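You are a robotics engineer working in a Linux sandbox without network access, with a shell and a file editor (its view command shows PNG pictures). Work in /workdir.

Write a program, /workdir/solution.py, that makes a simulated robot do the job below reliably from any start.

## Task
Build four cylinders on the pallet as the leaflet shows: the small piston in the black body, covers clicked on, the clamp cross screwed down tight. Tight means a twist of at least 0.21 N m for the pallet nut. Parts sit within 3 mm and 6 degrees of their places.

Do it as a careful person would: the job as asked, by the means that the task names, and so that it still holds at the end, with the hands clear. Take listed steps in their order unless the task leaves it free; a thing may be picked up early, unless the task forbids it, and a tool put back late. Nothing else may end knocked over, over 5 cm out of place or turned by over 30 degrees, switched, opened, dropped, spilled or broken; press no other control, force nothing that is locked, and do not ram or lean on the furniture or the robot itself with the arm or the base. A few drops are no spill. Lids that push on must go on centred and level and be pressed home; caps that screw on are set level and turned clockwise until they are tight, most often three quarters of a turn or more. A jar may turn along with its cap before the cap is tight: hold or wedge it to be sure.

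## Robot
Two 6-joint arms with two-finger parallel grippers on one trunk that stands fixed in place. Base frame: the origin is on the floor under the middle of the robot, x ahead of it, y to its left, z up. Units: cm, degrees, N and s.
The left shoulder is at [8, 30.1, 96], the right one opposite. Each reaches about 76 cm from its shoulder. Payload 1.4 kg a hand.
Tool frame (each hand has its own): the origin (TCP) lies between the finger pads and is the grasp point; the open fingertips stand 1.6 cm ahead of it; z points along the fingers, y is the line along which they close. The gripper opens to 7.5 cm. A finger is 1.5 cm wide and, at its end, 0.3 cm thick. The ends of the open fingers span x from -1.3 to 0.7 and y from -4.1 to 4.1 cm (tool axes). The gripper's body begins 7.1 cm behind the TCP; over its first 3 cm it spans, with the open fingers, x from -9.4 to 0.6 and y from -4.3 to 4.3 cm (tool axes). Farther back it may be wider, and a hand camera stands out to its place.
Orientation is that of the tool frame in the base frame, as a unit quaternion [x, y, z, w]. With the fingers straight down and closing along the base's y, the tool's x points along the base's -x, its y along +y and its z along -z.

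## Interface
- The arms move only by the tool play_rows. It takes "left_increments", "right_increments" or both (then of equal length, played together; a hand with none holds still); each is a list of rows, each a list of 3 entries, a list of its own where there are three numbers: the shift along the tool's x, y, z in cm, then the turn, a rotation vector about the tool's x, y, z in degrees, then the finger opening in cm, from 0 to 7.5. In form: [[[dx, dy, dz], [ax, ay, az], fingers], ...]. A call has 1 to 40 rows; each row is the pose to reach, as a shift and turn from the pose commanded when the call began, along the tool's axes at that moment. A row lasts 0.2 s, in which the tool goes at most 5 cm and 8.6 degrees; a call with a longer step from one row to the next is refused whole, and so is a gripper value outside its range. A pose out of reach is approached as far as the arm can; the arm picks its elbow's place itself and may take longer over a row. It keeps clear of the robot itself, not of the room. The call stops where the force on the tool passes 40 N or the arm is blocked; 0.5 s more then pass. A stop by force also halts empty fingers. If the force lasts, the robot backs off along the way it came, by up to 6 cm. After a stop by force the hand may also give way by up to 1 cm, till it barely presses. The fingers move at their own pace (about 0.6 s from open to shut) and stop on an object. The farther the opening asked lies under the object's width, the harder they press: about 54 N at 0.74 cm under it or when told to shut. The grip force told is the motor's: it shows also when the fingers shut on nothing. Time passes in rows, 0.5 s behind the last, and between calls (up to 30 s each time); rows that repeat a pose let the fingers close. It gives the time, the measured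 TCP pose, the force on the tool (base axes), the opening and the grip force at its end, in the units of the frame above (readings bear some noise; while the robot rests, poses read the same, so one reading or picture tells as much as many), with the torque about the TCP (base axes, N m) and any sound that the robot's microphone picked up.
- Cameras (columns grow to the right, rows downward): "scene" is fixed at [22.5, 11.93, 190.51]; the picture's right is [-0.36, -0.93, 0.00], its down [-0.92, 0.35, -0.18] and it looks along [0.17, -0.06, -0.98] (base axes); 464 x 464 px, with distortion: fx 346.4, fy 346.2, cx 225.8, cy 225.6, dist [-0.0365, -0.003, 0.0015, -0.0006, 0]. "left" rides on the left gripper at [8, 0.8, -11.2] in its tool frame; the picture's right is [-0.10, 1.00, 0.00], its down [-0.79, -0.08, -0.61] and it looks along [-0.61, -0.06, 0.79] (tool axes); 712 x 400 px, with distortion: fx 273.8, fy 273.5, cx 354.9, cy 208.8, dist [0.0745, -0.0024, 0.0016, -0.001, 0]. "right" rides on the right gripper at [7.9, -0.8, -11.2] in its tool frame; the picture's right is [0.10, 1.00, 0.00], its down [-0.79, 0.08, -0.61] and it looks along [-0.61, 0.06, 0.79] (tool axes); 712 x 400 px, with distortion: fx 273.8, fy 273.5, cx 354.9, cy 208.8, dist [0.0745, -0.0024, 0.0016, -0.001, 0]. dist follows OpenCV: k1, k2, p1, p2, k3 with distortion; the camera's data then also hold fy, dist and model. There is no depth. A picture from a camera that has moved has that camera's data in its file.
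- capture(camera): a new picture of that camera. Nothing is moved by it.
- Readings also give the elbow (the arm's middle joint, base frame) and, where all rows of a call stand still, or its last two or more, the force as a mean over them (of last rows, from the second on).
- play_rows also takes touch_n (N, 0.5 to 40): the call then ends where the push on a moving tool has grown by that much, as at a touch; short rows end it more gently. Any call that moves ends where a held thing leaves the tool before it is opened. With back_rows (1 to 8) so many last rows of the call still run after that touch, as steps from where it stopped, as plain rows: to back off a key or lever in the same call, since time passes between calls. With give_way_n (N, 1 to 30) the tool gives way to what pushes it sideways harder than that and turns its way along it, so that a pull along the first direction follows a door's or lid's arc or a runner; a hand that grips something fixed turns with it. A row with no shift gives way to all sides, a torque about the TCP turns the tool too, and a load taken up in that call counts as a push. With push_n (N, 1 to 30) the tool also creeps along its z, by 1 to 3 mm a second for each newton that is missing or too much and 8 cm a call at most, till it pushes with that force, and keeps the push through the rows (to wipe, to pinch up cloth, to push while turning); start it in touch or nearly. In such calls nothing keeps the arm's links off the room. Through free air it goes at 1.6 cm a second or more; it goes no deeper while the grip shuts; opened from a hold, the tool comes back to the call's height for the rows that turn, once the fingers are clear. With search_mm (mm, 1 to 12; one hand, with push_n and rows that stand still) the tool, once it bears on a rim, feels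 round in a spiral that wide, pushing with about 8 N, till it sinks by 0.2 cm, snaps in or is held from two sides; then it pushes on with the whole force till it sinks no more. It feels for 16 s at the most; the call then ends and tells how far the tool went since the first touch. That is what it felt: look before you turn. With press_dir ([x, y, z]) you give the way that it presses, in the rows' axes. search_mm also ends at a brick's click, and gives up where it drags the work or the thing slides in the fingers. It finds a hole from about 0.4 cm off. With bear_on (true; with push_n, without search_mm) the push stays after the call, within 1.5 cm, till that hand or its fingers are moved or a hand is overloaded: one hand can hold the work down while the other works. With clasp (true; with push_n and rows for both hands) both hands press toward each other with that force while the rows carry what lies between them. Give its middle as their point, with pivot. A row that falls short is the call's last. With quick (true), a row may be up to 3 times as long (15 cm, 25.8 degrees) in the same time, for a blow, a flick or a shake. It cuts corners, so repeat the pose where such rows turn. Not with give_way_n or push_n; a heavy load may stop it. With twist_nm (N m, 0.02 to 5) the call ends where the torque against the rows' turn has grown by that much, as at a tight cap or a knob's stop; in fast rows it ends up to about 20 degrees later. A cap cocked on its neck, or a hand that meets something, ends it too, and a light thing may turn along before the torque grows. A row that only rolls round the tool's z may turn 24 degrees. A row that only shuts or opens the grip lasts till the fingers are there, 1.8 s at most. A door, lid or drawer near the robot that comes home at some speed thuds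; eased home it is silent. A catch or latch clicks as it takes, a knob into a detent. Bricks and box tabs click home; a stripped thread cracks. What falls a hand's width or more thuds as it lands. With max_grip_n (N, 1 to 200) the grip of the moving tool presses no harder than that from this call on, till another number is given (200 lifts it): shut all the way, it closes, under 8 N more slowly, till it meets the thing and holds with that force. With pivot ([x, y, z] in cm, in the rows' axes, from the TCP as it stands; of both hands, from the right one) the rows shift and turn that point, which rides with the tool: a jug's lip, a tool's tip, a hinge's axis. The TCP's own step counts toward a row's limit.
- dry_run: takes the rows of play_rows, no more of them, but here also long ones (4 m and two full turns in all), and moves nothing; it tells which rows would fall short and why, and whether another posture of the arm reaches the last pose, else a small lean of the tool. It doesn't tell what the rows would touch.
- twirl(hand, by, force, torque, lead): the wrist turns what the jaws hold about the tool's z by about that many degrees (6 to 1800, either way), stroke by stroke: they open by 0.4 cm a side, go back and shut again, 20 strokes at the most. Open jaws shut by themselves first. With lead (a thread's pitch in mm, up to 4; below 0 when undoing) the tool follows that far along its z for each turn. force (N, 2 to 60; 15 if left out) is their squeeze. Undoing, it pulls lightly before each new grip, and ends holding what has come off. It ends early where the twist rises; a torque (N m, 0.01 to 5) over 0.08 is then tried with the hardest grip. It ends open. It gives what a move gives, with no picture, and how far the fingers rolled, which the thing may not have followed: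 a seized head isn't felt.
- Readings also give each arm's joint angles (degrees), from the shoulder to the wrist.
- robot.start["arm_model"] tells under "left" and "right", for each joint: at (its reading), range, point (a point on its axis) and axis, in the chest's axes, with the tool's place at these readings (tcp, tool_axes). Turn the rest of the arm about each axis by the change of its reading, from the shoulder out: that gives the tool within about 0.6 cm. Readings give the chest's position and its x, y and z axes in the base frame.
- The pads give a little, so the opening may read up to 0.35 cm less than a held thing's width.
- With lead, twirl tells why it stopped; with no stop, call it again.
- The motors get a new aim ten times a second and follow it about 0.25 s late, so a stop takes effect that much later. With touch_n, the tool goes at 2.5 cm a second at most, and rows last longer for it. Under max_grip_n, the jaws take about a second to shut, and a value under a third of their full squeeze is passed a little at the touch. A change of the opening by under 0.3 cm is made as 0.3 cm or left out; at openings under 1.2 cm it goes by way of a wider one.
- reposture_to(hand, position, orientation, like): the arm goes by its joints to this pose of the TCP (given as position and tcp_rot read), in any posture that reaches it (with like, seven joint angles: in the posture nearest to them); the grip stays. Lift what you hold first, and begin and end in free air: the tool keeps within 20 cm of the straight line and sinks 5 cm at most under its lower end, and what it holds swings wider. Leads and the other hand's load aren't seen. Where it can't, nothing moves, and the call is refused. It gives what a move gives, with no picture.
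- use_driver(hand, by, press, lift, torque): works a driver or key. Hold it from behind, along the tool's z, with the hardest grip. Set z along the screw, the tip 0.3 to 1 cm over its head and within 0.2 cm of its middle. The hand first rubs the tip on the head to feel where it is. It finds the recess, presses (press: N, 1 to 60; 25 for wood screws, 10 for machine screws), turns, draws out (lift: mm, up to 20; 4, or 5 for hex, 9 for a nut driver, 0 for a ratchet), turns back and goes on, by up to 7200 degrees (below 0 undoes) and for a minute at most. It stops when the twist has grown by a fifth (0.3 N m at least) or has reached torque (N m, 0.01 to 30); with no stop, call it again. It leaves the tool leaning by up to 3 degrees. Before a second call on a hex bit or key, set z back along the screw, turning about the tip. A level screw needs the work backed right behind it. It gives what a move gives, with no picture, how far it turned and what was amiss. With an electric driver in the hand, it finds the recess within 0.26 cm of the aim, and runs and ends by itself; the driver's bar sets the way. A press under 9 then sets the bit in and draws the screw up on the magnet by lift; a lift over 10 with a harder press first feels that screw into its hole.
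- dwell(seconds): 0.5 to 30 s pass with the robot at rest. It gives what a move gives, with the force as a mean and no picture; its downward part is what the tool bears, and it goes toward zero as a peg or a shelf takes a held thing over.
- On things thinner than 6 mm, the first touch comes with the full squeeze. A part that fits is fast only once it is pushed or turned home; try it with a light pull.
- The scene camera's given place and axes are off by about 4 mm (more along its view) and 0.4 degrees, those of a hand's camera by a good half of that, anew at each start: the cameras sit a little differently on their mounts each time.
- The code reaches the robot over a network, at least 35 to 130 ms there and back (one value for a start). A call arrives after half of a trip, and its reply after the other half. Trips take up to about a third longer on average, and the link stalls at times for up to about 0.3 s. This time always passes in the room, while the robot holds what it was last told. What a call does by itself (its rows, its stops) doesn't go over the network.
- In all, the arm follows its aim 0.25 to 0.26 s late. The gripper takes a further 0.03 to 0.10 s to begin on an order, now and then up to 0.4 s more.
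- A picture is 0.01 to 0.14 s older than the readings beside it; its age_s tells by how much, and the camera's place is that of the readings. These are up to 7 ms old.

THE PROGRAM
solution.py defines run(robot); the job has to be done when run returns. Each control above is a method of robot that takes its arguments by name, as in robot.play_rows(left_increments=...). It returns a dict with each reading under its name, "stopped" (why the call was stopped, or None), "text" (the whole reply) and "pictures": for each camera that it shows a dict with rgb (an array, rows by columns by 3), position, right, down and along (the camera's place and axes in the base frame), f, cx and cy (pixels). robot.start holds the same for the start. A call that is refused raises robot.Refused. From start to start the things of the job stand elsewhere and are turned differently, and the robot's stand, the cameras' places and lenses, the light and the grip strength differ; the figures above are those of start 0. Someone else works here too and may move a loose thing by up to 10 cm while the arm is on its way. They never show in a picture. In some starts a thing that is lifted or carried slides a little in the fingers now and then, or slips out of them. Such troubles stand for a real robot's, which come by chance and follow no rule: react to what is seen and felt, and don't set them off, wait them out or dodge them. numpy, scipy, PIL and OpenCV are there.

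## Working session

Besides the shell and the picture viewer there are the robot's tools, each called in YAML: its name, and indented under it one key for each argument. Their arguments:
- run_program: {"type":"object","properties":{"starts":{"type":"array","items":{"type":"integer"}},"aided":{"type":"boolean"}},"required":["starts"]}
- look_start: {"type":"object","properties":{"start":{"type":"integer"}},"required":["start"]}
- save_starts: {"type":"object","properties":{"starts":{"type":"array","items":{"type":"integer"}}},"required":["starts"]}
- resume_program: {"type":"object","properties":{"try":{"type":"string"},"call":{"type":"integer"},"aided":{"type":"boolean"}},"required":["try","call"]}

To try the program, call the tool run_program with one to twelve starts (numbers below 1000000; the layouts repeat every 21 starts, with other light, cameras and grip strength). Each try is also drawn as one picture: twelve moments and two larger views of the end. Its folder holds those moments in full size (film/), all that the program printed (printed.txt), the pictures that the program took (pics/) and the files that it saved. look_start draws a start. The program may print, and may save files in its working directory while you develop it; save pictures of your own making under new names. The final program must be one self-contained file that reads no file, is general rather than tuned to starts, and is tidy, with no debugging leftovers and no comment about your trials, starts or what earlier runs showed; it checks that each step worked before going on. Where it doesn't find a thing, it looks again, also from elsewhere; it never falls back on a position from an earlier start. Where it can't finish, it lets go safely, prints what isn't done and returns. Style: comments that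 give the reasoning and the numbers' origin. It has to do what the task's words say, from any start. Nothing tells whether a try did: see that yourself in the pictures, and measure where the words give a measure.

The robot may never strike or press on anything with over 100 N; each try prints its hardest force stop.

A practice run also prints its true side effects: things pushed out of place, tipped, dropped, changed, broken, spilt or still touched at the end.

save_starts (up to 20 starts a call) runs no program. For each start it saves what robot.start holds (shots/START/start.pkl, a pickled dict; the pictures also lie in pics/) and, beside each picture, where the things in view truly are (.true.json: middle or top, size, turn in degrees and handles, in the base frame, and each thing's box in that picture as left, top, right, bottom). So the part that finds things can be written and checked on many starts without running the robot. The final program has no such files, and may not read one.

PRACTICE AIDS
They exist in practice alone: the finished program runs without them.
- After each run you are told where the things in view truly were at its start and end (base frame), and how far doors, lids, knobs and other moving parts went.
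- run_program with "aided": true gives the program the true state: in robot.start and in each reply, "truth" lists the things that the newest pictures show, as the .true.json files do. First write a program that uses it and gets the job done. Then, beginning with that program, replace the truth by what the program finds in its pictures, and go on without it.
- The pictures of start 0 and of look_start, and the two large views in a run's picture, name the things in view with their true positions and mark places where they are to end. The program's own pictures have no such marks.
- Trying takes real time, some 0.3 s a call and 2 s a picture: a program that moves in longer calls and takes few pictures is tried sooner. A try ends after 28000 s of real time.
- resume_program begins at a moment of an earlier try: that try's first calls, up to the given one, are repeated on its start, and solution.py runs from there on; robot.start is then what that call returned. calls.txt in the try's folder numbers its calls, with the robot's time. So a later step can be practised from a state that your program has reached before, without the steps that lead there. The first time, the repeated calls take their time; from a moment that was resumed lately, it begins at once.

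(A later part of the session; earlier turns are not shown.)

run_program:
  starts: [2145,2146,2147,2148,2149,2150,2151,2152,2153,2154,2155,2156]

```text
start 2145: the program ran to its end; ended at 849 s after 683 calls; force stops 0; side effects: none; picture: runs/034_start2145/film.png
truly, at the start (base frame, cm): cylinder pallet middle [49.6, 34.1, 78.0], turned -9.0 degrees; cylinder body middle [60.1, 12.2, 75.6], turned -116.0 degrees; large piston middle [47.1, -28.7, 76.3], turned 154.0 degrees; return spring middle [61.0, 0.8, 74.8], turned -91.0 degrees; cylinder body middle [29.0, -12.3, 75.6], turned -146.0 degrees; small piston middle [30.1, -1.4, 76.3], turned 165.0 degrees; return spring middle [41.4, -28.2, 74.8], turned -150.0 degrees; cylinder body middle [32.6, 15.9, 75.6], turned 112.0 degrees; large piston middle [32.6, -20.7, 76.3], turned 96.0 degrees; return spring middle [37.4, 1.8, 74.8], turned 152.0 degrees; cylinder body middle [31.2, 8.2, 75.6], turned 74.0 degrees; large piston middle [37.5, 7.3, 76.3], turned -46.0 degrees; return spring middle [24.8, -18.7, 74.8], turned 63.0 degrees; clamp cross middle [44.5, -17.7, 75.1], turned -113.0 degrees; cylinder cover middle [22.9, 1.0, 74.7], turned 106.0 degrees; cylinder cover middle [33.7, 34.1, 74.7], turned -118.0 degrees
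truly, at the end (base frame, cm): cylinder pallet middle [46.5, 2.0, 79.0], turned -90.0 degrees; cylinder body middle [43.0, -1.4, 77.4], turned -96.0 degrees; large piston middle [43.0, 5.4, 78.5], turned -161.0 degrees; cylinder body middle [49.8, -1.3, 77.4], turned -120.0 degrees; small piston middle [49.8, -1.3, 78.5], turned 150.0 degrees; cylinder body middle [43.0, 5.4, 77.4], turned 107.0 degrees; large piston middle [43.0, -1.4, 78.5], turned 111.0 degrees; cylinder body middle [49.9, 5.5, 77.4], turned 133.0 degrees; clamp cross middle [44.5, -17.7, 75.1], turned -113.0 degrees; cylinder cover middle [22.9, 1.0, 74.7], turned 106.0 degrees; cylinder cover middle [49.8, -1.3, 79.2], turned -162.0 degrees; cylinder cover middle [43.0, -1.4, 79.2], turned 30.0 degrees; cylinder cover middle [49.9, 5.5, 79.2], turned 118.0 degrees; pallet nut middle [60.8, -25.4, 75.3], turned -95.0 degrees; yellow patch lead middle [29.0, 63.0, 74.3]; yellow plug middle [31.0, 74.0, 74.7], turned 105.0 degrees
Stopped, since the cover doesn't stay in its place.  Not done: the covers clicked on, the clamp cross, the nut screwed tight.

start 2146: the program ran to its end; ended at 983 s after 756 calls; force stops 0; side effects: none; picture: runs/034_start2146/film.png
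truly, at the start (base frame, cm): cylinder pallet middle [60.0, 34.8, 78.0], turned 105.0 degrees; cylinder body middle [61.7, 53.5, 75.6], turned 37.0 degrees; large piston middle [71.9, -19.1, 76.3], turned -19.0 degrees; return spring middle [36.9, 23.5, 74.8], turned 81.0 degrees; cylinder body middle [39.5, 44.6, 75.6], turned -10.0 degrees; small piston middle [47.6, -6.1, 76.3], turned 97.0 degrees; return spring middle [39.8, -8.6, 74.8], turned -121.0 degrees; cylinder body middle [46.3, 36.1, 75.6], turned -79.0 degrees; large piston middle [38.7, 5.5, 76.3], turned -28.0 degrees; return spring middle [45.5, -20.3, 74.8], turned -109.0 degrees; cylinder body middle [50.3, 51.4, 75.6], turned 64.0 degrees; large piston middle [34.2, -8.7, 76.3], turned -50.0 degrees; return spring middle [54.7, -29.4, 74.8], turned -83.0 degrees; clamp cross middle [61.6, -6.7, 75.1], turned -115.0 degrees; cylinder cover middle [41.2, 16.5, 74.7], turned -50.0 degrees; cylinder cover middle [35.8, 35.8, 74.7], turned -121.0 degrees
truly, at the end (base frame, cm): cylinder pallet middle [56.5, 12.0, 79.0], turned -90.0 degrees; cylinder body middle [53.0, 8.7, 77.4], turned 8.0 degrees; large piston middle [53.1, 15.5, 78.5], turned 16.0 degrees; cylinder body middle [59.9, 8.6, 77.4], turned -81.0 degrees; cylinder body middle [53.1, 15.5, 77.4], turned -114.0 degrees; large piston middle [53.1, 8.7, 78.5], turned -14.0 degrees; cylinder body middle [59.9, 15.4, 77.4], turned -44.0 degrees; large piston middle [59.9, 15.4, 78.5], turned -10.0 degrees; clamp cross middle [56.5, 12.0, 81.1], turned -91.0 degrees; cylinder cover middle [59.9, 8.6, 79.2], turned -57.0 degrees; cylinder cover middle [53.0, 8.7, 79.2], turned -135.0 degrees; cylinder cover middle [59.9, 15.4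, 79.2], turned 42.0 degrees; cylinder cover middle [53.1, 15.5, 79.2], turned 114.0 degrees; pallet nut middle [56.5, 12.0, 83.5], turned 162.0 degrees; yellow patch lead middle [39.0, 73.0, 74.3]; green patch lead middle [47.2, 73.0, 74.3]
The four cylinders are built: 4 clicks were heard, and the nut took 0.50 N m.

start 2147: the program ran to its end; ended at 969 s after 733 calls; force stops 0; side effects: none; picture: runs/034_start2147/film.png
truly, at the start (base frame, cm): cylinder pallet middle [62.8, 30.2, 78.0], turned -93.0 degrees; cylinder body middle [43.0, 9.0, 75.6], turned -168.0 degrees; large piston middle [80.3, -23.0, 76.3], turned 167.0 degrees; return spring middle [51.4, -11.7, 74.8], turned 166.0 degrees; cylinder body middle [44.0, 41.7, 75.6], turned 100.0 degrees; small piston middle [41.5, -33.7, 76.3], turned -50.0 degrees; return spring middle [49.6, -38.1, 74.8], turned -84.0 degrees; cylinder body middle [49.0, 31.3, 75.6], turned -161.0 degrees; large piston middle [49.1, -32.0, 76.3], turned -17.0 degrees; return spring middle [37.4, 16.5, 74.8], turned -87.0 degrees; cylinder body middle [42.7, 49.7, 75.6], turned 81.0 degrees; large piston middle [36.8, -19.8, 76.3], turned -5.0 degrees; return spring middle [59.5, -30.0, 74.8], turned 145.0 degrees; clamp cross middle [63.8, -15.3, 75.1], turned 96.0 degrees; cylinder cover middle [43.1, 18.9, 74.7], turned -4.0 degrees; cylinder cover middle [34.8, 21.3, 74.7], turned 10.0 degrees
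truly, at the end (base frame, cm): cylinder pallet middle [56.5, 7.0, 79.0], turned -90.0 degrees; cylinder body middle [60.0, 10.3, 77.4], turned 142.0 degrees; large piston middle [53.1, 3.5, 78.5], turned -164.0 degrees; cylinder body middle [59.9, 3.5, 77.4], turned 46.0 degrees; small piston middle [60.0, 3.5, 78.5], turned -12.0 degrees; cylinder body middle [53.2, 10.4, 77.4], turned 176.0 degrees; large piston middle [53.2, 10.4, 78.5], turned 29.0 degrees; cylinder body middle [53.1, 3.5, 77.4], turned 50.0 degrees; large piston middle [60.0, 10.3, 78.5], turned 32.0 degrees; clamp cross middle [56.5, 6.9, 81.1], turned 89.0 degrees; cylinder cover middle [53.2, 10.4, 79.2], turned -7.0 degrees; cylinder cover middle [53.1, 3.5, 79.2], turned 29.0 degrees; cylinder cover middle [60.0, 10.3, 79.2], turned 149.0 degrees; cylinder cover middle [59.9, 3.5, 79.2], turned -39.0 degrees; pallet nut middle [56.5, 7.0, 83.5], turned 117.0 degrees; green patch lead middle [55.4, 68.0, 74.3]
The four cylinders are built: 4 clicks were heard, and the nut took 0.39 N m.

start 2148: the program ran to its end; ended at 918 s after 718 calls; force stops 0; side effects: none; picture: runs/034_start2148/film.png
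truly, at the start (base frame, cm): cylinder pallet middle [67.1, 43.3, 78.0], turned 161.0 degrees; cylinder body middle [37.7, 55.0, 75.6], turned -166.0 degrees; large piston middle [47.6, -2.9, 76.3], turned -51.0 degrees; return spring middle [34.7, 16.7, 74.8], turned 40.0 degrees; cylinder body middle [68.9, 21.6, 75.6], turned 153.0 degrees; small piston middle [40.7, 4.3, 76.3], turned 150.0 degrees; return spring middle [39.0, -19.7, 74.8], turned -147.0 degrees; cylinder body middle [49.0, 30.0, 75.6], turned 13.0 degrees; large piston middle [34.7, -22.3, 76.3], turned 171.0 degrees; return spring middle [45.5, -11.6, 74.8], turned 48.0 degrees; cylinder body middle [42.6, 29.3, 75.6], turned -94.0 degrees; large piston middle [33.9, -6.1, 76.3], turned 109.0 degrees; return spring middle [35.1, 3.1, 74.8], turned -85.0 degrees; clamp cross middle [58.0, -7.4, 75.1], turned 124.0 degrees; cylinder cover middle [34.1, 21.9, 74.7], turned 91.0 degrees; cylinder cover middle [42.3, 10.3, 74.7], turned -84.0 degrees
truly, at the end (base frame, cm): cylinder pallet middle [56.5, 12.0, 79.0], turned -90.0 degrees; cylinder body middle [53.1, 8.6, 77.4], turned 151.0 degrees; large piston middle [53.1, 15.5, 78.5], turned -28.0 degrees; cylinder body middle [59.9, 8.6, 77.4], turned 125.0 degrees; cylinder body middle [53.1, 15.5, 77.4], turned -9.0 degrees; large piston middle [53.1, 8.7, 78.5], turned -157.0 degrees; cylinder body middle [59.9, 15.4, 77.4], turned -75.0 degrees; large piston middle [59.9, 15.3, 78.5], turned 148.0 degrees; clamp cross middle [56.5, 12.0, 81.1], turned 180.0 degrees; cylinder cover middle [59.9, 15.4, 79.2], turned 115.0 degrees; cylinder cover middle [59.9, 8.6, 79.2], turned -77.0 degrees; cylinder cover middle [53.1, 15.5,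 79.2], turned -73.0 degrees; cylinder cover middle [53.1, 8.6, 79.2], turned -178.0 degrees; pallet nut middle [56.5, 12.0, 83.5], turned 55.0 degrees; green patch lead middle [55.4, 73.0, 74.3]
The four cylinders are built: 4 clicks were heard, and the nut took 0.42 N m.

start 2149: the program ran to its end; ended at 895 s after 703 calls; force stops 0; side effects: none; picture: runs/034_start2149/film.png
truly, at the start (base frame, cm): cylinder pallet middle [56.5, 42.2, 78.0], turned -127.0 degrees; cylinder body middle [31.7, 29.3, 75.6], turned 3.0 degrees; large piston middle [59.5, 18.9, 76.3], turned 126.0 degrees; return spring middle [34.1, -29.1, 74.8], turned 52.0 degrees; cylinder body middle [34.4, 2.1, 75.6], turned -156.0 degrees; small piston middle [35.7, -22.1, 76.3], turned -52.0 degrees; return spring middle [38.7, 10.2, 74.8], turned 67.0 degrees; cylinder body middle [40.7, 34.7, 75.6], turned -87.0 degrees; large piston middle [38.9, -6.4, 76.3], turned 121.0 degrees; return spring middle [51.5, -24.9, 74.8], turned -20.0 degrees; cylinder body middle [42.9, 23.3, 75.6], turned -78.0 degrees; large piston middle [49.1, -17.6, 76.3], turned 101.0 degrees; return spring middle [29.2, -17.3, 74.8], turned 170.0 degrees; clamp cross middle [58.7, -12.2, 75.1], turned 164.0 degrees; cylinder cover middle [42.0, 45.9, 74.7], turned -47.0 degrees; cylinder cover middle [29.9, 22.8, 74.7], turned 149.0 degrees
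truly, at the end (base frame, cm): cylinder pallet middle [51.5, 7.0, 79.0], turned -90.0 degrees; cylinder body middle [48.1, 3.6, 77.4], turned 53.0 degrees; large piston middle [48.1, 10.3, 78.5], turned 109.0 degrees; cylinder body middle [54.9, 3.6, 77.4], turned -141.0 degrees; small piston middle [54.8, 3.6, 78.5], turned -32.0 degrees; cylinder body middle [48.1, 10.4, 77.4], turned -129.0 degrees; large piston middle [54.9, 10.3, 78.5], turned 149.0 degrees; cylinder body middle [54.9, 10.3, 77.4], turned -50.0 degrees; large piston middle [48.1, 3.6, 78.5], turned 125.0 degrees; clamp cross middle [51.5, 7.0, 81.1], turned 180.0 degrees; cylinder cover middle [54.9, 10.3, 79.2], turned -68.0 degrees; cylinder cover middle [48.1, 3.6, 79.2], turned 124.0 degrees; cylinder cover middle [54.9, 3.6, 79.2], turned 4.0 degrees; cylinder cover middle [48.1, 10.4, 79.2], turned -55.0 degrees; pallet nut middle [51.5, 7.0, 83.5], turned -8.0 degrees; yellow patch lead middle [34.0, 68.0, 74.3]
The four cylinders are built: 4 clicks were heard, and the nut took 0.40 N m.

start 2150: the program ran to its end; ended at 878 s after 662 calls; force stops 0; side effects: none; picture: runs/034_start2150/film.png
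truly, at the start (base frame, cm): cylinder pallet middle [54.5, 32.7, 78.0], turned -105.0 degrees; cylinder body middle [30.9, 44.7, 75.6], turned 163.0 degrees; large piston middle [39.4, -37.0, 76.3], turned -146.0 degrees; return spring middle [28.2, -15.9, 74.8], turned -2.0 degrees; cylinder body middle [35.5, 35.2, 75.6], turned -165.0 degrees; small piston middle [41.9, -5.5, 76.3], turned 43.0 degrees; return spring middle [65.3, -27.9, 74.8], turned 154.0 degrees; cylinder body middle [37.4, 48.2, 75.6], turned 105.0 degrees; large piston middle [60.8, -7.0, 76.3], turned 20.0 degrees; return spring middle [33.9, -4.4, 74.8], turned -34.0 degrees; cylinder body middle [34.8, 1.4, 75.6], turned -79.0 degrees; large piston middle [39.4, -28.1, 76.3], turned 31.0 degrees; return spring middle [27.6, -9.2, 74.8], turned 107.0 degrees; clamp cross middle [55.1, -17.0, 75.1], turned 95.0 degrees; cylinder cover middle [30.3, 18.5, 74.7], turned 136.0 degrees; cylinder cover middle [36.9, -13.2, 74.7], turned -103.0 degrees
truly, at the end (base frame, cm): cylinder pallet middle [51.5, 7.0, 79.0], turned -90.0 degrees; cylinder body middle [48.1, 3.7, 77.4], turned 114.0 degrees; large piston middle [48.1, 3.7, 78.5], turned -96.0 degrees; cylinder body middle [54.9, 3.6, 77.4], turned 154.0 degrees; small piston middle [54.9, 3.6, 78.5], turned 57.0 degrees; cylinder body middle [48.2, 10.5, 77.4], turned 50.0 degrees; large piston middle [48.2, 10.5, 78.5], turned 45.0 degrees; cylinder body middle [54.9, 10.4, 77.4], turned -14.0 degrees; large piston middle [55.0, 10.5, 78.5], turned 76.0 degrees; clamp cross middle [51.5, 7.1, 81.1], turned 90.0 degrees; cylinder cover middle [48.1, 3.7, 79.2], turned 111.0 degrees; cylinder cover middle [54.9, 3.6, 79.2],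 turned -78.0 degrees; cylinder cover middle [48.2, 10.5, 79.2], turned -148.0 degrees; cylinder cover middle [54.9, 10.4, 79.2], turned 41.0 degrees; pallet nut middle [51.5, 7.0, 83.5], turned 96.0 degrees; yellow patch lead middle [34.0, 68.0, 74.3]
The four cylinders are built: 4 clicks were heard, and the nut took 0.40 N m.

start 2151: the program ran to its end; ended at 1045 s after 841 calls; force stops 0; side effects: none; picture: runs/034_start2151/film.png
truly, at the start (base frame, cm): cylinder pallet middle [58.7, 32.4, 78.0], turned -105.0 degrees; cylinder body middle [46.5, 32.3, 75.6], turned 9.0 degrees; large piston middle [67.4, -8.0, 76.3], turned 90.0 degrees; return spring middle [51.4, -23.0, 74.8], turned -9.0 degrees; cylinder body middle [44.5, 2.1, 75.6], turned -87.0 degrees; small piston middle [34.8, -40.8, 76.3], turned -67.0 degrees; return spring middle [56.9, -39.8, 74.8], turned -92.0 degrees; cylinder body middle [63.2, 16.7, 75.6], turned 27.0 degrees; large piston middle [39.0, -10.9, 76.3], turned 128.0 degrees; return spring middle [38.6, -24.8, 74.8], turned 60.0 degrees; cylinder body middle [69.6, 0.0, 75.6], turned 175.0 degrees; large piston middle [36.6, -34.5, 76.3], turned 157.0 degrees; return spring middle [34.1, -26.1, 74.8], turned -163.0 degrees; clamp cross middle [63.3, -24.6, 75.1], turned 173.0 degrees; cylinder cover middle [34.7, 5.8, 74.7], turned 31.0 degrees; cylinder cover middle [45.2, 9.6, 74.7], turned 36.0 degrees
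truly, at the end (base frame, cm): cylinder pallet middle [56.5, -3.0, 79.0], turned -90.0 degrees; cylinder body middle [59.9, 0.4, 77.4], turned -65.0 degrees; large piston middle [53.0, -6.4, 78.5], turned 94.0 degrees; return spring middle [53.0, -6.2, 77.7], turned 5.0 degrees; cylinder body middle [59.9, -6.4, 77.4], turned -52.0 degrees; small piston middle [59.9, -6.4, 78.5], turned -22.0 degrees; cylinder body middle [53.1, 0.4, 77.4], turned 11.0 degrees; large piston middle [59.9, 0.4, 78.5], turned 147.0 degrees; cylinder body middle [53.1, -6.4, 77.4], turned 180.0 degrees; large piston middle [53.1, 0.4, 78.5], turned -159.0 degrees; clamp cross middle [56.5, -3.0, 81.1], turned 179.0 degrees; cylinder cover middle [59.9, -6.4, 79.2], turned 21.0 degrees; cylinder cover middle [59.9, 0.4, 79.2], turned 22.0 degrees; cylinder cover middle [53.1, 0.4, 79.2], turned 61.0 degrees; cylinder cover middle [53.1, -6.4, 79.2], turned 21.0 degrees; pallet nut middle [56.5, -3.0, 83.5], turned 145.0 degrees
The four cylinders are built: 4 clicks were heard, and the nut took 0.38 N m.

start 2152: the program ran to its end; ended at 1076 s after 778 calls; force stops 0; side effects: none; picture: runs/034_start2152/film.png
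truly, at the start (base frame, cm): cylinder pallet middle [70.5, 33.0, 78.0], turned -17.0 degrees; cylinder body middle [34.4, 8.7, 75.6], turned -46.0 degrees; large piston middle [67.0, -1.0, 76.3], turned 6.0 degrees; return spring middle [63.9, -36.5, 74.8], turned -4.0 degrees; cylinder body middle [42.8, -2.0, 75.6], turned 53.0 degrees; small piston middle [50.3, -20.0, 76.3], turned 29.0 degrees; return spring middle [48.7, -36.0, 74.8], turned 88.0 degrees; cylinder body middle [37.1, 21.1, 75.6], turned -83.0 degrees; large piston middle [39.9, -38.5, 76.3], turned -34.0 degrees; return spring middle [31.5, -11.7, 74.8], turned 162.0 degrees; cylinder body middle [60.9, 18.6, 75.6], turned -39.0 degrees; large piston middle [48.5, -42.5, 76.3], turned 25.0 degrees; return spring middle [38.0, -22.1, 74.8], turned -165.0 degrees; clamp cross middle [62.3, -23.4, 75.1], turned -63.0 degrees; cylinder cover middle [53.6, 21.4, 74.7], turned 101.0 degrees; cylinder cover middle [36.5, -29.1, 74.7], turned 59.0 degrees
truly, at the end (base frame, cm): cylinder pallet middle [56.5, -3.0, 79.0], turned -90.0 degrees; cylinder body middle [59.9, 0.3, 77.4], turned -88.0 degrees; large piston middle [53.1, 0.4, 78.5], turned 5.0 degrees; cylinder body middle [59.8, -6.5, 77.4], turned 81.0 degrees; small piston middle [59.8, -6.5, 78.5], turned 41.0 degrees; cylinder body middle [53.1, 0.4, 77.4], turned -100.0 degrees; large piston middle [59.9, 0.3, 78.5], turned 20.0 degrees; cylinder body middle [53.1, -6.5, 77.4], turned -36.0 degrees; large piston middle [53.1, -6.5, 78.5], turned 64.0 degrees; clamp cross middle [56.5, -3.1, 81.1], turned -1.0 degrees; cylinder cover middle [59.8, -6.5, 79.2], turned 76.0 degrees; cylinder cover middle [59.9, 0.3, 79.2], turned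 86.0 degrees; cylinder cover middle [53.1, 0.4, 79.2], turned 36.0 degrees; cylinder cover middle [53.1, -6.5, 79.2], turned 154.0 degrees; pallet nut middle [56.5, -3.0, 83.5], turned 76.0 degrees; green patch lead middle [55.4, 58.0, 74.3]
The four cylinders are built: 4 clicks were heard, and the nut took 0.39 N m.

start 2153: the program ran to its end; ended at 965 s after 687 calls; force stops 0; side effects: none; picture: runs/034_start2153/film.png
truly, at the start (base frame, cm): cylinder pallet middle [56.7, 20.2, 78.0], turned -85.0 degrees; cylinder body middle [58.8, 34.7, 75.6], turned 11.0 degrees; large piston middle [57.3, 8.7, 76.3], turned -3.0 degrees; return spring middle [38.0, -47.8, 74.8], turned 140.0 degrees; cylinder body middle [37.1, 0.2, 75.6], turned 163.0 degrees; small piston middle [44.9, -34.9, 76.3], turned 90.0 degrees; return spring middle [65.1, 1.5, 74.8], turned -42.0 degrees; cylinder body middle [32.6, 13.4, 75.6], turned -37.0 degrees; large piston middle [39.7, -43.2, 76.3], turned 124.0 degrees; return spring middle [33.4, -18.3, 74.8], turned 95.0 degrees; cylinder body middle [43.0, 31.5, 75.6], turned 122.0 degrees; large piston middle [42.4, 12.3, 76.3], turned 34.0 degrees; return spring middle [56.8, -43.3, 74.8], turned -118.0 degrees; clamp cross middle [57.6, -22.0, 75.1], turned 88.0 degrees; cylinder cover middle [34.5, -8.4, 74.7], turned 129.0 degrees; cylinder cover middle [34.1, 27.6, 74.7], turned 170.0 degrees
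truly, at the end (base frame, cm): cylinder pallet middle [51.5, -3.0, 79.0], turned -90.0 degrees; cylinder body middle [54.9, 0.3, 77.4], turned -74.0 degrees; large piston middle [48.0, -6.3, 78.5], turned -19.0 degrees; cylinder body middle [54.8, -6.5, 77.4], turned 96.0 degrees; small piston middle [54.8, -6.5, 78.5], turned 113.0 degrees; return spring middle [47.9, -6.4, 77.7], turned -58.0 degrees; cylinder body middle [48.1, 0.4, 77.4], turned -41.0 degrees; large piston middle [48.1, 0.4, 78.5], turned 179.0 degrees; cylinder body middle [48.0, -6.4, 77.4], turned 117.0 degrees; large piston middle [54.9, 0.3, 78.5], turned 29.0 degrees; clamp cross middle [51.4, -3.0, 81.1], turned 89.0 degrees; cylinder cover middle [48.0, -6.4, 79.2], turned 118.0 degrees; cylinder cover middle [48.1, 0.4, 79.2], turned 139.0 degrees; cylinder cover middle [54.8, -6.5, 79.2], turned -59.0 degrees; cylinder cover middle [54.9, 0.3, 79.2], turned 177.0 degrees; pallet nut middle [51.5, -3.0, 83.5], turned -163.0 degrees
The four cylinders are built: 4 clicks were heard, and the nut took 0.49 N m.

start 2154: the program ran to its end; ended at 940 s after 748 calls; force stops 0; side effects: none; picture: runs/034_start2154/film.png
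truly, at the start (base frame, cm): cylinder pallet middle [55.6, 41.3, 78.0], turned 94.0 degrees; cylinder body middle [50.7, 24.0, 75.6], turned -106.0 degrees; large piston middle [62.7, 0.5, 76.3], turned 15.0 degrees; return spring middle [39.1, 4.9, 74.8], turned 24.0 degrees; cylinder body middle [31.4, 4.9, 75.6], turned 62.0 degrees; small piston middle [31.8, -21.3, 76.3], turned 170.0 degrees; return spring middle [41.3, -42.3, 74.8], turned 157.0 degrees; cylinder body middle [33.8, 48.2, 75.6], turned 4.0 degrees; large piston middle [64.8, -24.3, 76.3], turned -19.0 degrees; return spring middle [45.4, -11.6, 74.8], turned -176.0 degrees; cylinder body middle [62.9, 9.8, 75.6], turned -175.0 degrees; large piston middle [42.4, -33.1, 76.3], turned -97.0 degrees; return spring middle [30.8, -13.9, 74.8], turned 107.0 degrees; clamp cross middle [54.6, -16.2, 75.1], turned 21.0 degrees; cylinder cover middle [38.9, 10.6, 74.7], turned 63.0 degrees; cylinder cover middle [31.7, -4.4, 74.7], turned 25.0 degrees
truly, at the end (base frame, cm): cylinder pallet middle [51.5, 2.0, 79.0], turned -90.0 degrees; cylinder body middle [54.9, 5.3, 77.4], turned -76.0 degrees; large piston middle [48.1, 5.3, 78.5], turned 10.0 degrees; cylinder body middle [54.8, -1.5, 77.4], turned 69.0 degrees; cylinder body middle [48.1, 5.4, 77.4], turned -65.0 degrees; large piston middle [48.1, -1.4, 78.5], turned 11.0 degrees; cylinder body middle [48.1, -1.4, 77.4], turned -159.0 degrees; large piston middle [55.0, 5.3, 78.5], turned -52.0 degrees; clamp cross middle [51.6, 2.0, 81.1], turned -1.0 degrees; cylinder cover middle [48.1, -1.4, 79.2], turned 48.0 degrees; cylinder cover middle [54.9, 5.3, 79.2], turned 84.0 degrees; cylinder cover middle [48.1, 5.4, 79.2], turned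 132.0 degrees; cylinder cover middle [54.8, -1.5, 79.2], turned -1.0 degrees; pallet nut middle [51.5, 2.0, 83.5], turned -102.0 degrees; yellow patch lead middle [34.0, 63.0, 74.3]
The four cylinders are built: 4 clicks were heard, and the nut took 0.36 N m.

start 2155: the program ran to its end; ended at 939 s after 689 calls; force stops 0; side effects: none; picture: runs/034_start2155/film.png
truly, at the start (base frame, cm): cylinder pallet middle [52.6, 34.4, 78.0], turned 154.0 degrees; cylinder body middle [29.2, 36.2, 75.6], turned -128.0 degrees; large piston middle [32.3, -33.4, 76.3], turned -7.0 degrees; return spring middle [57.4, -40.3, 74.8], turned -80.0 degrees; cylinder body middle [58.0, 7.1, 75.6], turned -97.0 degrees; small piston middle [41.0, -17.1, 76.3], turned -144.0 degrees; return spring middle [24.3, -12.2, 74.8], turned 124.0 degrees; cylinder body middle [35.8, 43.7, 75.6], turned 138.0 degrees; large piston middle [32.0, -3.1, 76.3], turned 159.0 degrees; return spring middle [29.7, -17.3, 74.8], turned -139.0 degrees; cylinder body middle [37.6, 23.9, 75.6], turned -60.0 degrees; large piston middle [29.2, -23.9, 76.3], turned 3.0 degrees; return spring middle [33.7, 8.2, 74.8], turned -161.0 degrees; clamp cross middle [55.5, -27.5, 75.1], turned -107.0 degrees; cylinder cover middle [22.2, 15.2, 74.7], turned -70.0 degrees; cylinder cover middle [52.9, -14.4, 74.7], turned -93.0 degrees
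truly, at the end (base frame, cm): cylinder pallet middle [46.5, 2.0, 79.0], turned -90.0 degrees; cylinder body middle [43.1, -1.4, 77.4], turned 157.0 degrees; large piston middle [43.1, -1.5, 78.5], turned 37.0 degrees; cylinder body middle [49.9, -1.5, 77.4], turned -114.0 degrees; small piston middle [49.9, -1.5, 78.5], turned -133.0 degrees; cylinder body middle [43.1, 5.4, 77.4], turned 77.0 degrees; large piston middle [50.0, 5.3, 78.5], turned 178.0 degrees; cylinder body middle [50.0, 5.3, 77.4], turned -33.0 degrees; large piston middle [43.1, 5.4, 78.5], turned 23.0 degrees; clamp cross middle [46.6, 1.9, 81.1], turned -91.0 degrees; cylinder cover middle [43.1, 5.4, 79.2], turned 156.0 degrees; cylinder cover middle [50.0, 5.3, 79.2], turned -73.0 degrees; cylinder cover middle [43.1, -1.4, 79.2], turned -63.0 degrees; cylinder cover middle [49.9, -1.5, 79.2], turned -141.0 degrees; pallet nut middle [46.5, 2.0, 83.5], turned 29.0 degrees; green patch lead middle [37.2, 63.0, 74.3]
The four cylinders are built: 4 clicks were heard, and the nut took 0.39 N m.

start 2156: the program ran to its end; ended at 924 s after 717 calls; force stops 0; side effects: none; picture: runs/034_start2156/film.png
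truly, at the start (base frame, cm): cylinder pallet middle [48.0, 26.4, 78.0], turned 177.0 degrees; cylinder body middle [35.4, 38.8, 75.6], turned -7.0 degrees; large piston middle [34.7, 2.0, 76.3], turned 49.0 degrees; return spring middle [33.1, 13.2, 74.8], turned 65.0 degrees; cylinder body middle [29.4, 19.5, 75.6], turned -89.0 degrees; small piston middle [39.9, -35.6, 76.3], turned 67.0 degrees; return spring middle [52.7, -29.8, 74.8], turned 50.0 degrees; cylinder body middle [48.8, 44.5, 75.6], turned -147.0 degrees; large piston middle [27.9, -11.9, 76.3], turned -136.0 degrees; return spring middle [31.5, -7.2, 74.8], turned -176.0 degrees; cylinder body middle [37.9, 52.4, 75.6], turned 36.0 degrees; large piston middle [48.1, -23.6, 76.3], turned -37.0 degrees; return spring middle [43.9, -30.1, 74.8], turned -42.0 degrees; clamp cross middle [40.5, -12.2, 75.1], turned -163.0 degrees; cylinder cover middle [58.6, 8.6, 74.7], turned 102.0 degrees; cylinder cover middle [31.4, 31.6, 74.7], turned 43.0 degrees
truly, at the end (base frame, cm): cylinder pallet middle [46.5, 7.0, 79.0], turned -90.0 degrees; cylinder body middle [43.0, 3.6, 77.4], turned -22.0 degrees; large piston middle [49.9, 10.3, 78.5], turned 68.0 degrees; cylinder body middle [49.8, 3.5, 77.4], turned -69.0 degrees; small piston middle [49.9, 3.6, 78.5], turned 117.0 degrees; cylinder body middle [43.2, 10.3, 77.4], turned 162.0 degrees; large piston middle [43.0, 3.6, 78.5], turned -106.0 degrees; cylinder body middle [49.9, 10.3, 77.4], turned 11.0 degrees; large piston middle [43.2, 10.3, 78.5], turned 2.0 degrees; clamp cross middle [46.5, 6.9, 81.1], turned 179.0 degrees; cylinder cover middle [49.9, 10.3, 79.2], turned 126.0 degrees; cylinder cover middle [43.2, 10.3, 79.2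], turned -23.0 degrees; cylinder cover middle [43.0, 3.6, 79.2], turned 171.0 degrees; cylinder cover middle [49.8, 3.5, 79.2], turned 47.0 degrees; pallet nut middle [46.5, 7.0, 83.5], turned -118.0 degrees; green patch lead middle [37.2, 68.0, 74.3]
The four cylinders are built: 4 clicks were heard, and the nut took 0.38 N m.
```

```bash
cd /workdir && cat > tmp/thumbs3.py <<'EOF'
import sys, glob, os, cv2, json, numpy as np
num = lambda f:int(os.path.basename(f).split('_')[0])
run, lo, hi = sys.argv[1], int(sys.argv[2]), int(sys.argv[3])
fs = sorted([f for f in glob.glob(f'runs/{run}/pics/*.png') if 'scene' not in f and lo <= num(f) <= hi], key=num)
ns = {num(f) for f in fs}; fs = [f for f in fs if num(f)+1 not in ns]
tiles=[]
for f in fs:
    im = cv2.imread(f)[::-1,::-1][40:400,130:582]
    im = (255*(im/255.)**0.75).astype('uint8')
    t = cv2.resize(im,(160,128),interpolation=cv2.INTER_AREA)
    cv2.putText(t,f'{num(f)}{"L" if "left" in f else "R"}',(1,11),0,0.4,(0,255,255),1)
    tiles.append(t)
C=11
while len(tiles)%C: tiles.append(np.zeros_like(tiles[0]))
cv2.imwrite('tmp/a.png',np.vstack([np.hstack(tiles[i:i+C]) for i in range(0,len(tiles),C)]))
print(len(fs))
EOF
python tmp/thumbs3.py 034_start2145 500 900
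```

```text
79
```

View /workdir/tmp/a.png

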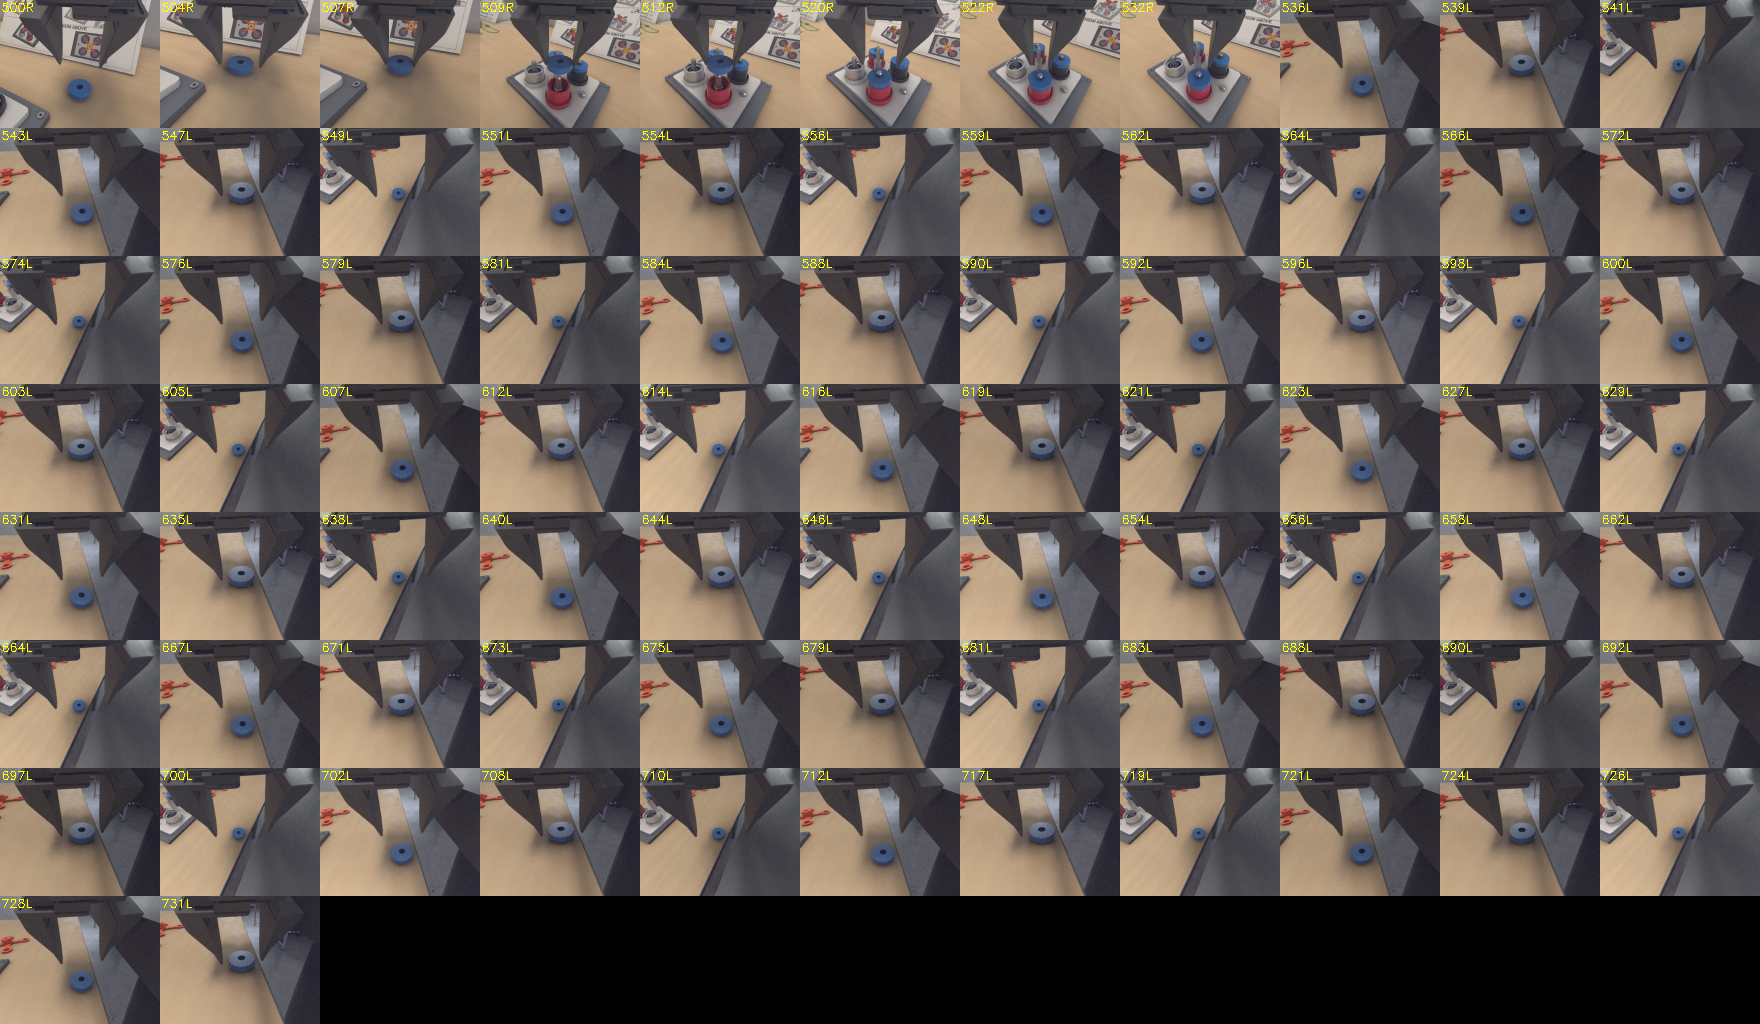

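```bash
cd /workdir && cmp solution.py runs/sol034.py && wc -l src/*.py && grep -n "def \|^class " src/s80_job.py
```

```text
    22 src/s00_head.py
    76 src/s10_geom.py
   127 src/s20_shape.py
   195 src/s30_parts.py
   217 src/s40_fit.py
    60 src/s45_hand.py
   106 src/s50_kin.py
   247 src/s55_find.py
   423 src/s60_world.py
    74 src/s65_room.py
   243 src/s70_arm.py
   320 src/s75_plan.py
   706 src/s80_job.py
  2816 total
11:class Seat:
16:    def __init__(self, kind, parent, spot, home, entry, release=None, slack=0.3):
21:    def at(self, height):
24:    def landings(self):
35:    def holds(self, at):
41:    def fits(self, at):
48:class Job:
55:    def __init__(self, robot):
64:    def outlook(arm, bearing, distance, height, yaw, tilt):
68:    def park(self, arm):
73:    def travel(self, arm, goal, opening=None):
79:    def working(self):
82:    def survey(self):
104:    def sweep(self, arm, askew):
117:    def look(self, arm, scatter=None):
126:    def look_at(self, place, yaw=0, scatter=None):
140:    def peer(self, place, yaw):
148:    def free(self, kind):
151:    def outposts(self, kind, count):
158:    def spot_fallen(self, view, kind, place, checked, seats=()):
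185:    def trace(self, seat=None):
200:    def find(self, kind):
211:    def make_way(self, things, most):
220:    def choose(self, seat, askew):
239:    def take(self, hop):
246:        def grip():
249:        def as_planned(view):
255:        def lies_otherwise(view):
287:    def insert(self, arm, seat, yaw):
292:        def aim(height):
312:    def line_up(self, arm, aim):
329:    def lower(self, arm, aim, goal, slack):
331:        def above():
347:    def let_go(self, arm):
353:    def press(self, thing, forces):
363:        def aim(above):
382:    def snaps(self):
385:    def seen_at(self, thing, seat):
404:    def stance(self, piston, seat):
414:    def straighten(self, piston, seat):
429:    def seated(self, thing, seat, snaps):
465:    def start_thread(self, arm):
473:    def screw_down(self, nut, seat):
477:        def yaw_now():
480:        def at(yaw, up=0.0):
483:        def arc(yaws, up=0.0):
486:        def steps(to, step):
489:        def twist():
530:    def deliver(self, hop, seat):
549:    def put_down(self, arm, at):
553:        def aim(above):
571:    def recover(self, arm, origin):
602:    def carry_out(self, hop, seat=None):
615:    def bring(self, seat):
638:    def draw_back(self):
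645:    def draw_in(self):
661:    def fill(self, seats):
669:    def build(self):
685:    def retire(self):
697:def run(robot):
```

```bash
cd /workdir && ls runs | tail -30 && cat tmp/f3.py && cat tmp/g2.py
```

```text
034_start2146
034_start2147
034_start2148
034_start2149
034_start2150
034_start2151
034_start2152
034_start2153
034_start2154
034_start2155
034_start2156
sol012.py
sol014.py
sol016.py
sol017.py
sol019.py
sol020.py
sol021.py
sol022.py
sol023.py
sol024.py
sol025.py
sol026.py
sol027.py
sol028.py
sol029.py
sol030.py
sol031.py
sol033.py
sol034.py
import sys; sys.path.insert(0,'/workdir/tmp')
from fake import *
def world(ref,state,note=print):
    G=src({'note':note})
    start=Replay('/workdir/runs/'+ref).start
    r=Fake(G,start,[]); job=G['Job'](r); w=job.world
    S=pickle.load(open(f'/workdir/runs/{ref}/state/{state}.pkl','rb')); w.doubt,w.bare,w.safe=S['doubt'],S['bare'],S['safe']
    KN={k.name:k for k in G['KINDS']}
    for d in S['things']:
        t=G['Thing'](KN[d['kind']],d['at'],d['slot']); vars(t).update({**d,'kind':t.kind}); w.things.append(t)
    for a,d in zip(job.arms,S['arms']):
        a.aim,a.opening,a.eye.mount,a.eye.given_mount,a.eye.gain,a.errors.values,a.errors.posture=[d[k] for k in 'aim opening mount given gain values posture'.split()]
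    def view(run,n,opening=7.5,scatter=None):
        h,d=next((h,d) for h,d in pictures(run) if d['file'].split('/')[-1].startswith('%03d_'%n))
        arm=job.arms[h=='right']; arm.eye.opening=opening
        v=w.open_view(arm.eye,loaded(d),r.reading(h,d)); w.learn(v,scatter); return v
    return G,job,w,view
import sys; sys.path.insert(0,'/workdir/tmp')
from f3 import *
G,job,w,view=world('033_start2128','176',lambda *a:None)
K=G['BODIES'][G['SILVER']]
S=[t for t in w.things if t.kind is K][0]; w.forget(S)
P={int(d['file'].split('/')[-1][:3]):(h,d) for h,d in pictures('032_start2128')}
for n in sorted(P):
    if not 229<=n<=330: continue
    v=view('032_start2128',n,5.6 if n in (235,238,243,247,250,253,257,261,266,271,292,298,302,307,313,317,322,328) else 7.5)
    own=[(np.round(t.at[:2,3],2),'%.2f/%d'%(v.shares.get(t,-1),v.counts.get(t,0))) for t in w.things if t.kind is K]
    cam=v.camera(); to=np.linalg.inv(cam); best=None
    for dx in (-1,0,1):
      for dy in (-1,0,1):
        at=S.at.copy(); at[:2,3]=np.array([39.9,32.3])+(dx*.6,dy*.6)
        f=G['Fit'](v.picture,[(K.shape,to@at)],np.diag(np.r_[[0.01]*6,.5,.5,.2,1.5,1.5,.01]**2),w.background(v,w.all_of(K)),v.hand(),(8,5,3,2))
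        if f.edges is not None and (best is None or f.shares[0]>best.shares[0]): best=f
    new=[]
    if not any(not t.misses for t in w.all_of(K)): new=[np.round(t.at[:2,3],2) for t in w.discover(v,[K])]
    print(n,'camz %.0f'%cam[2,3],'filter',own,'| free',best and ('%.2f/%d'%(best.shares[0],best.counts[0]),np.round((cam@best.poses[0])[:3,3],2)),'| new',new)
```

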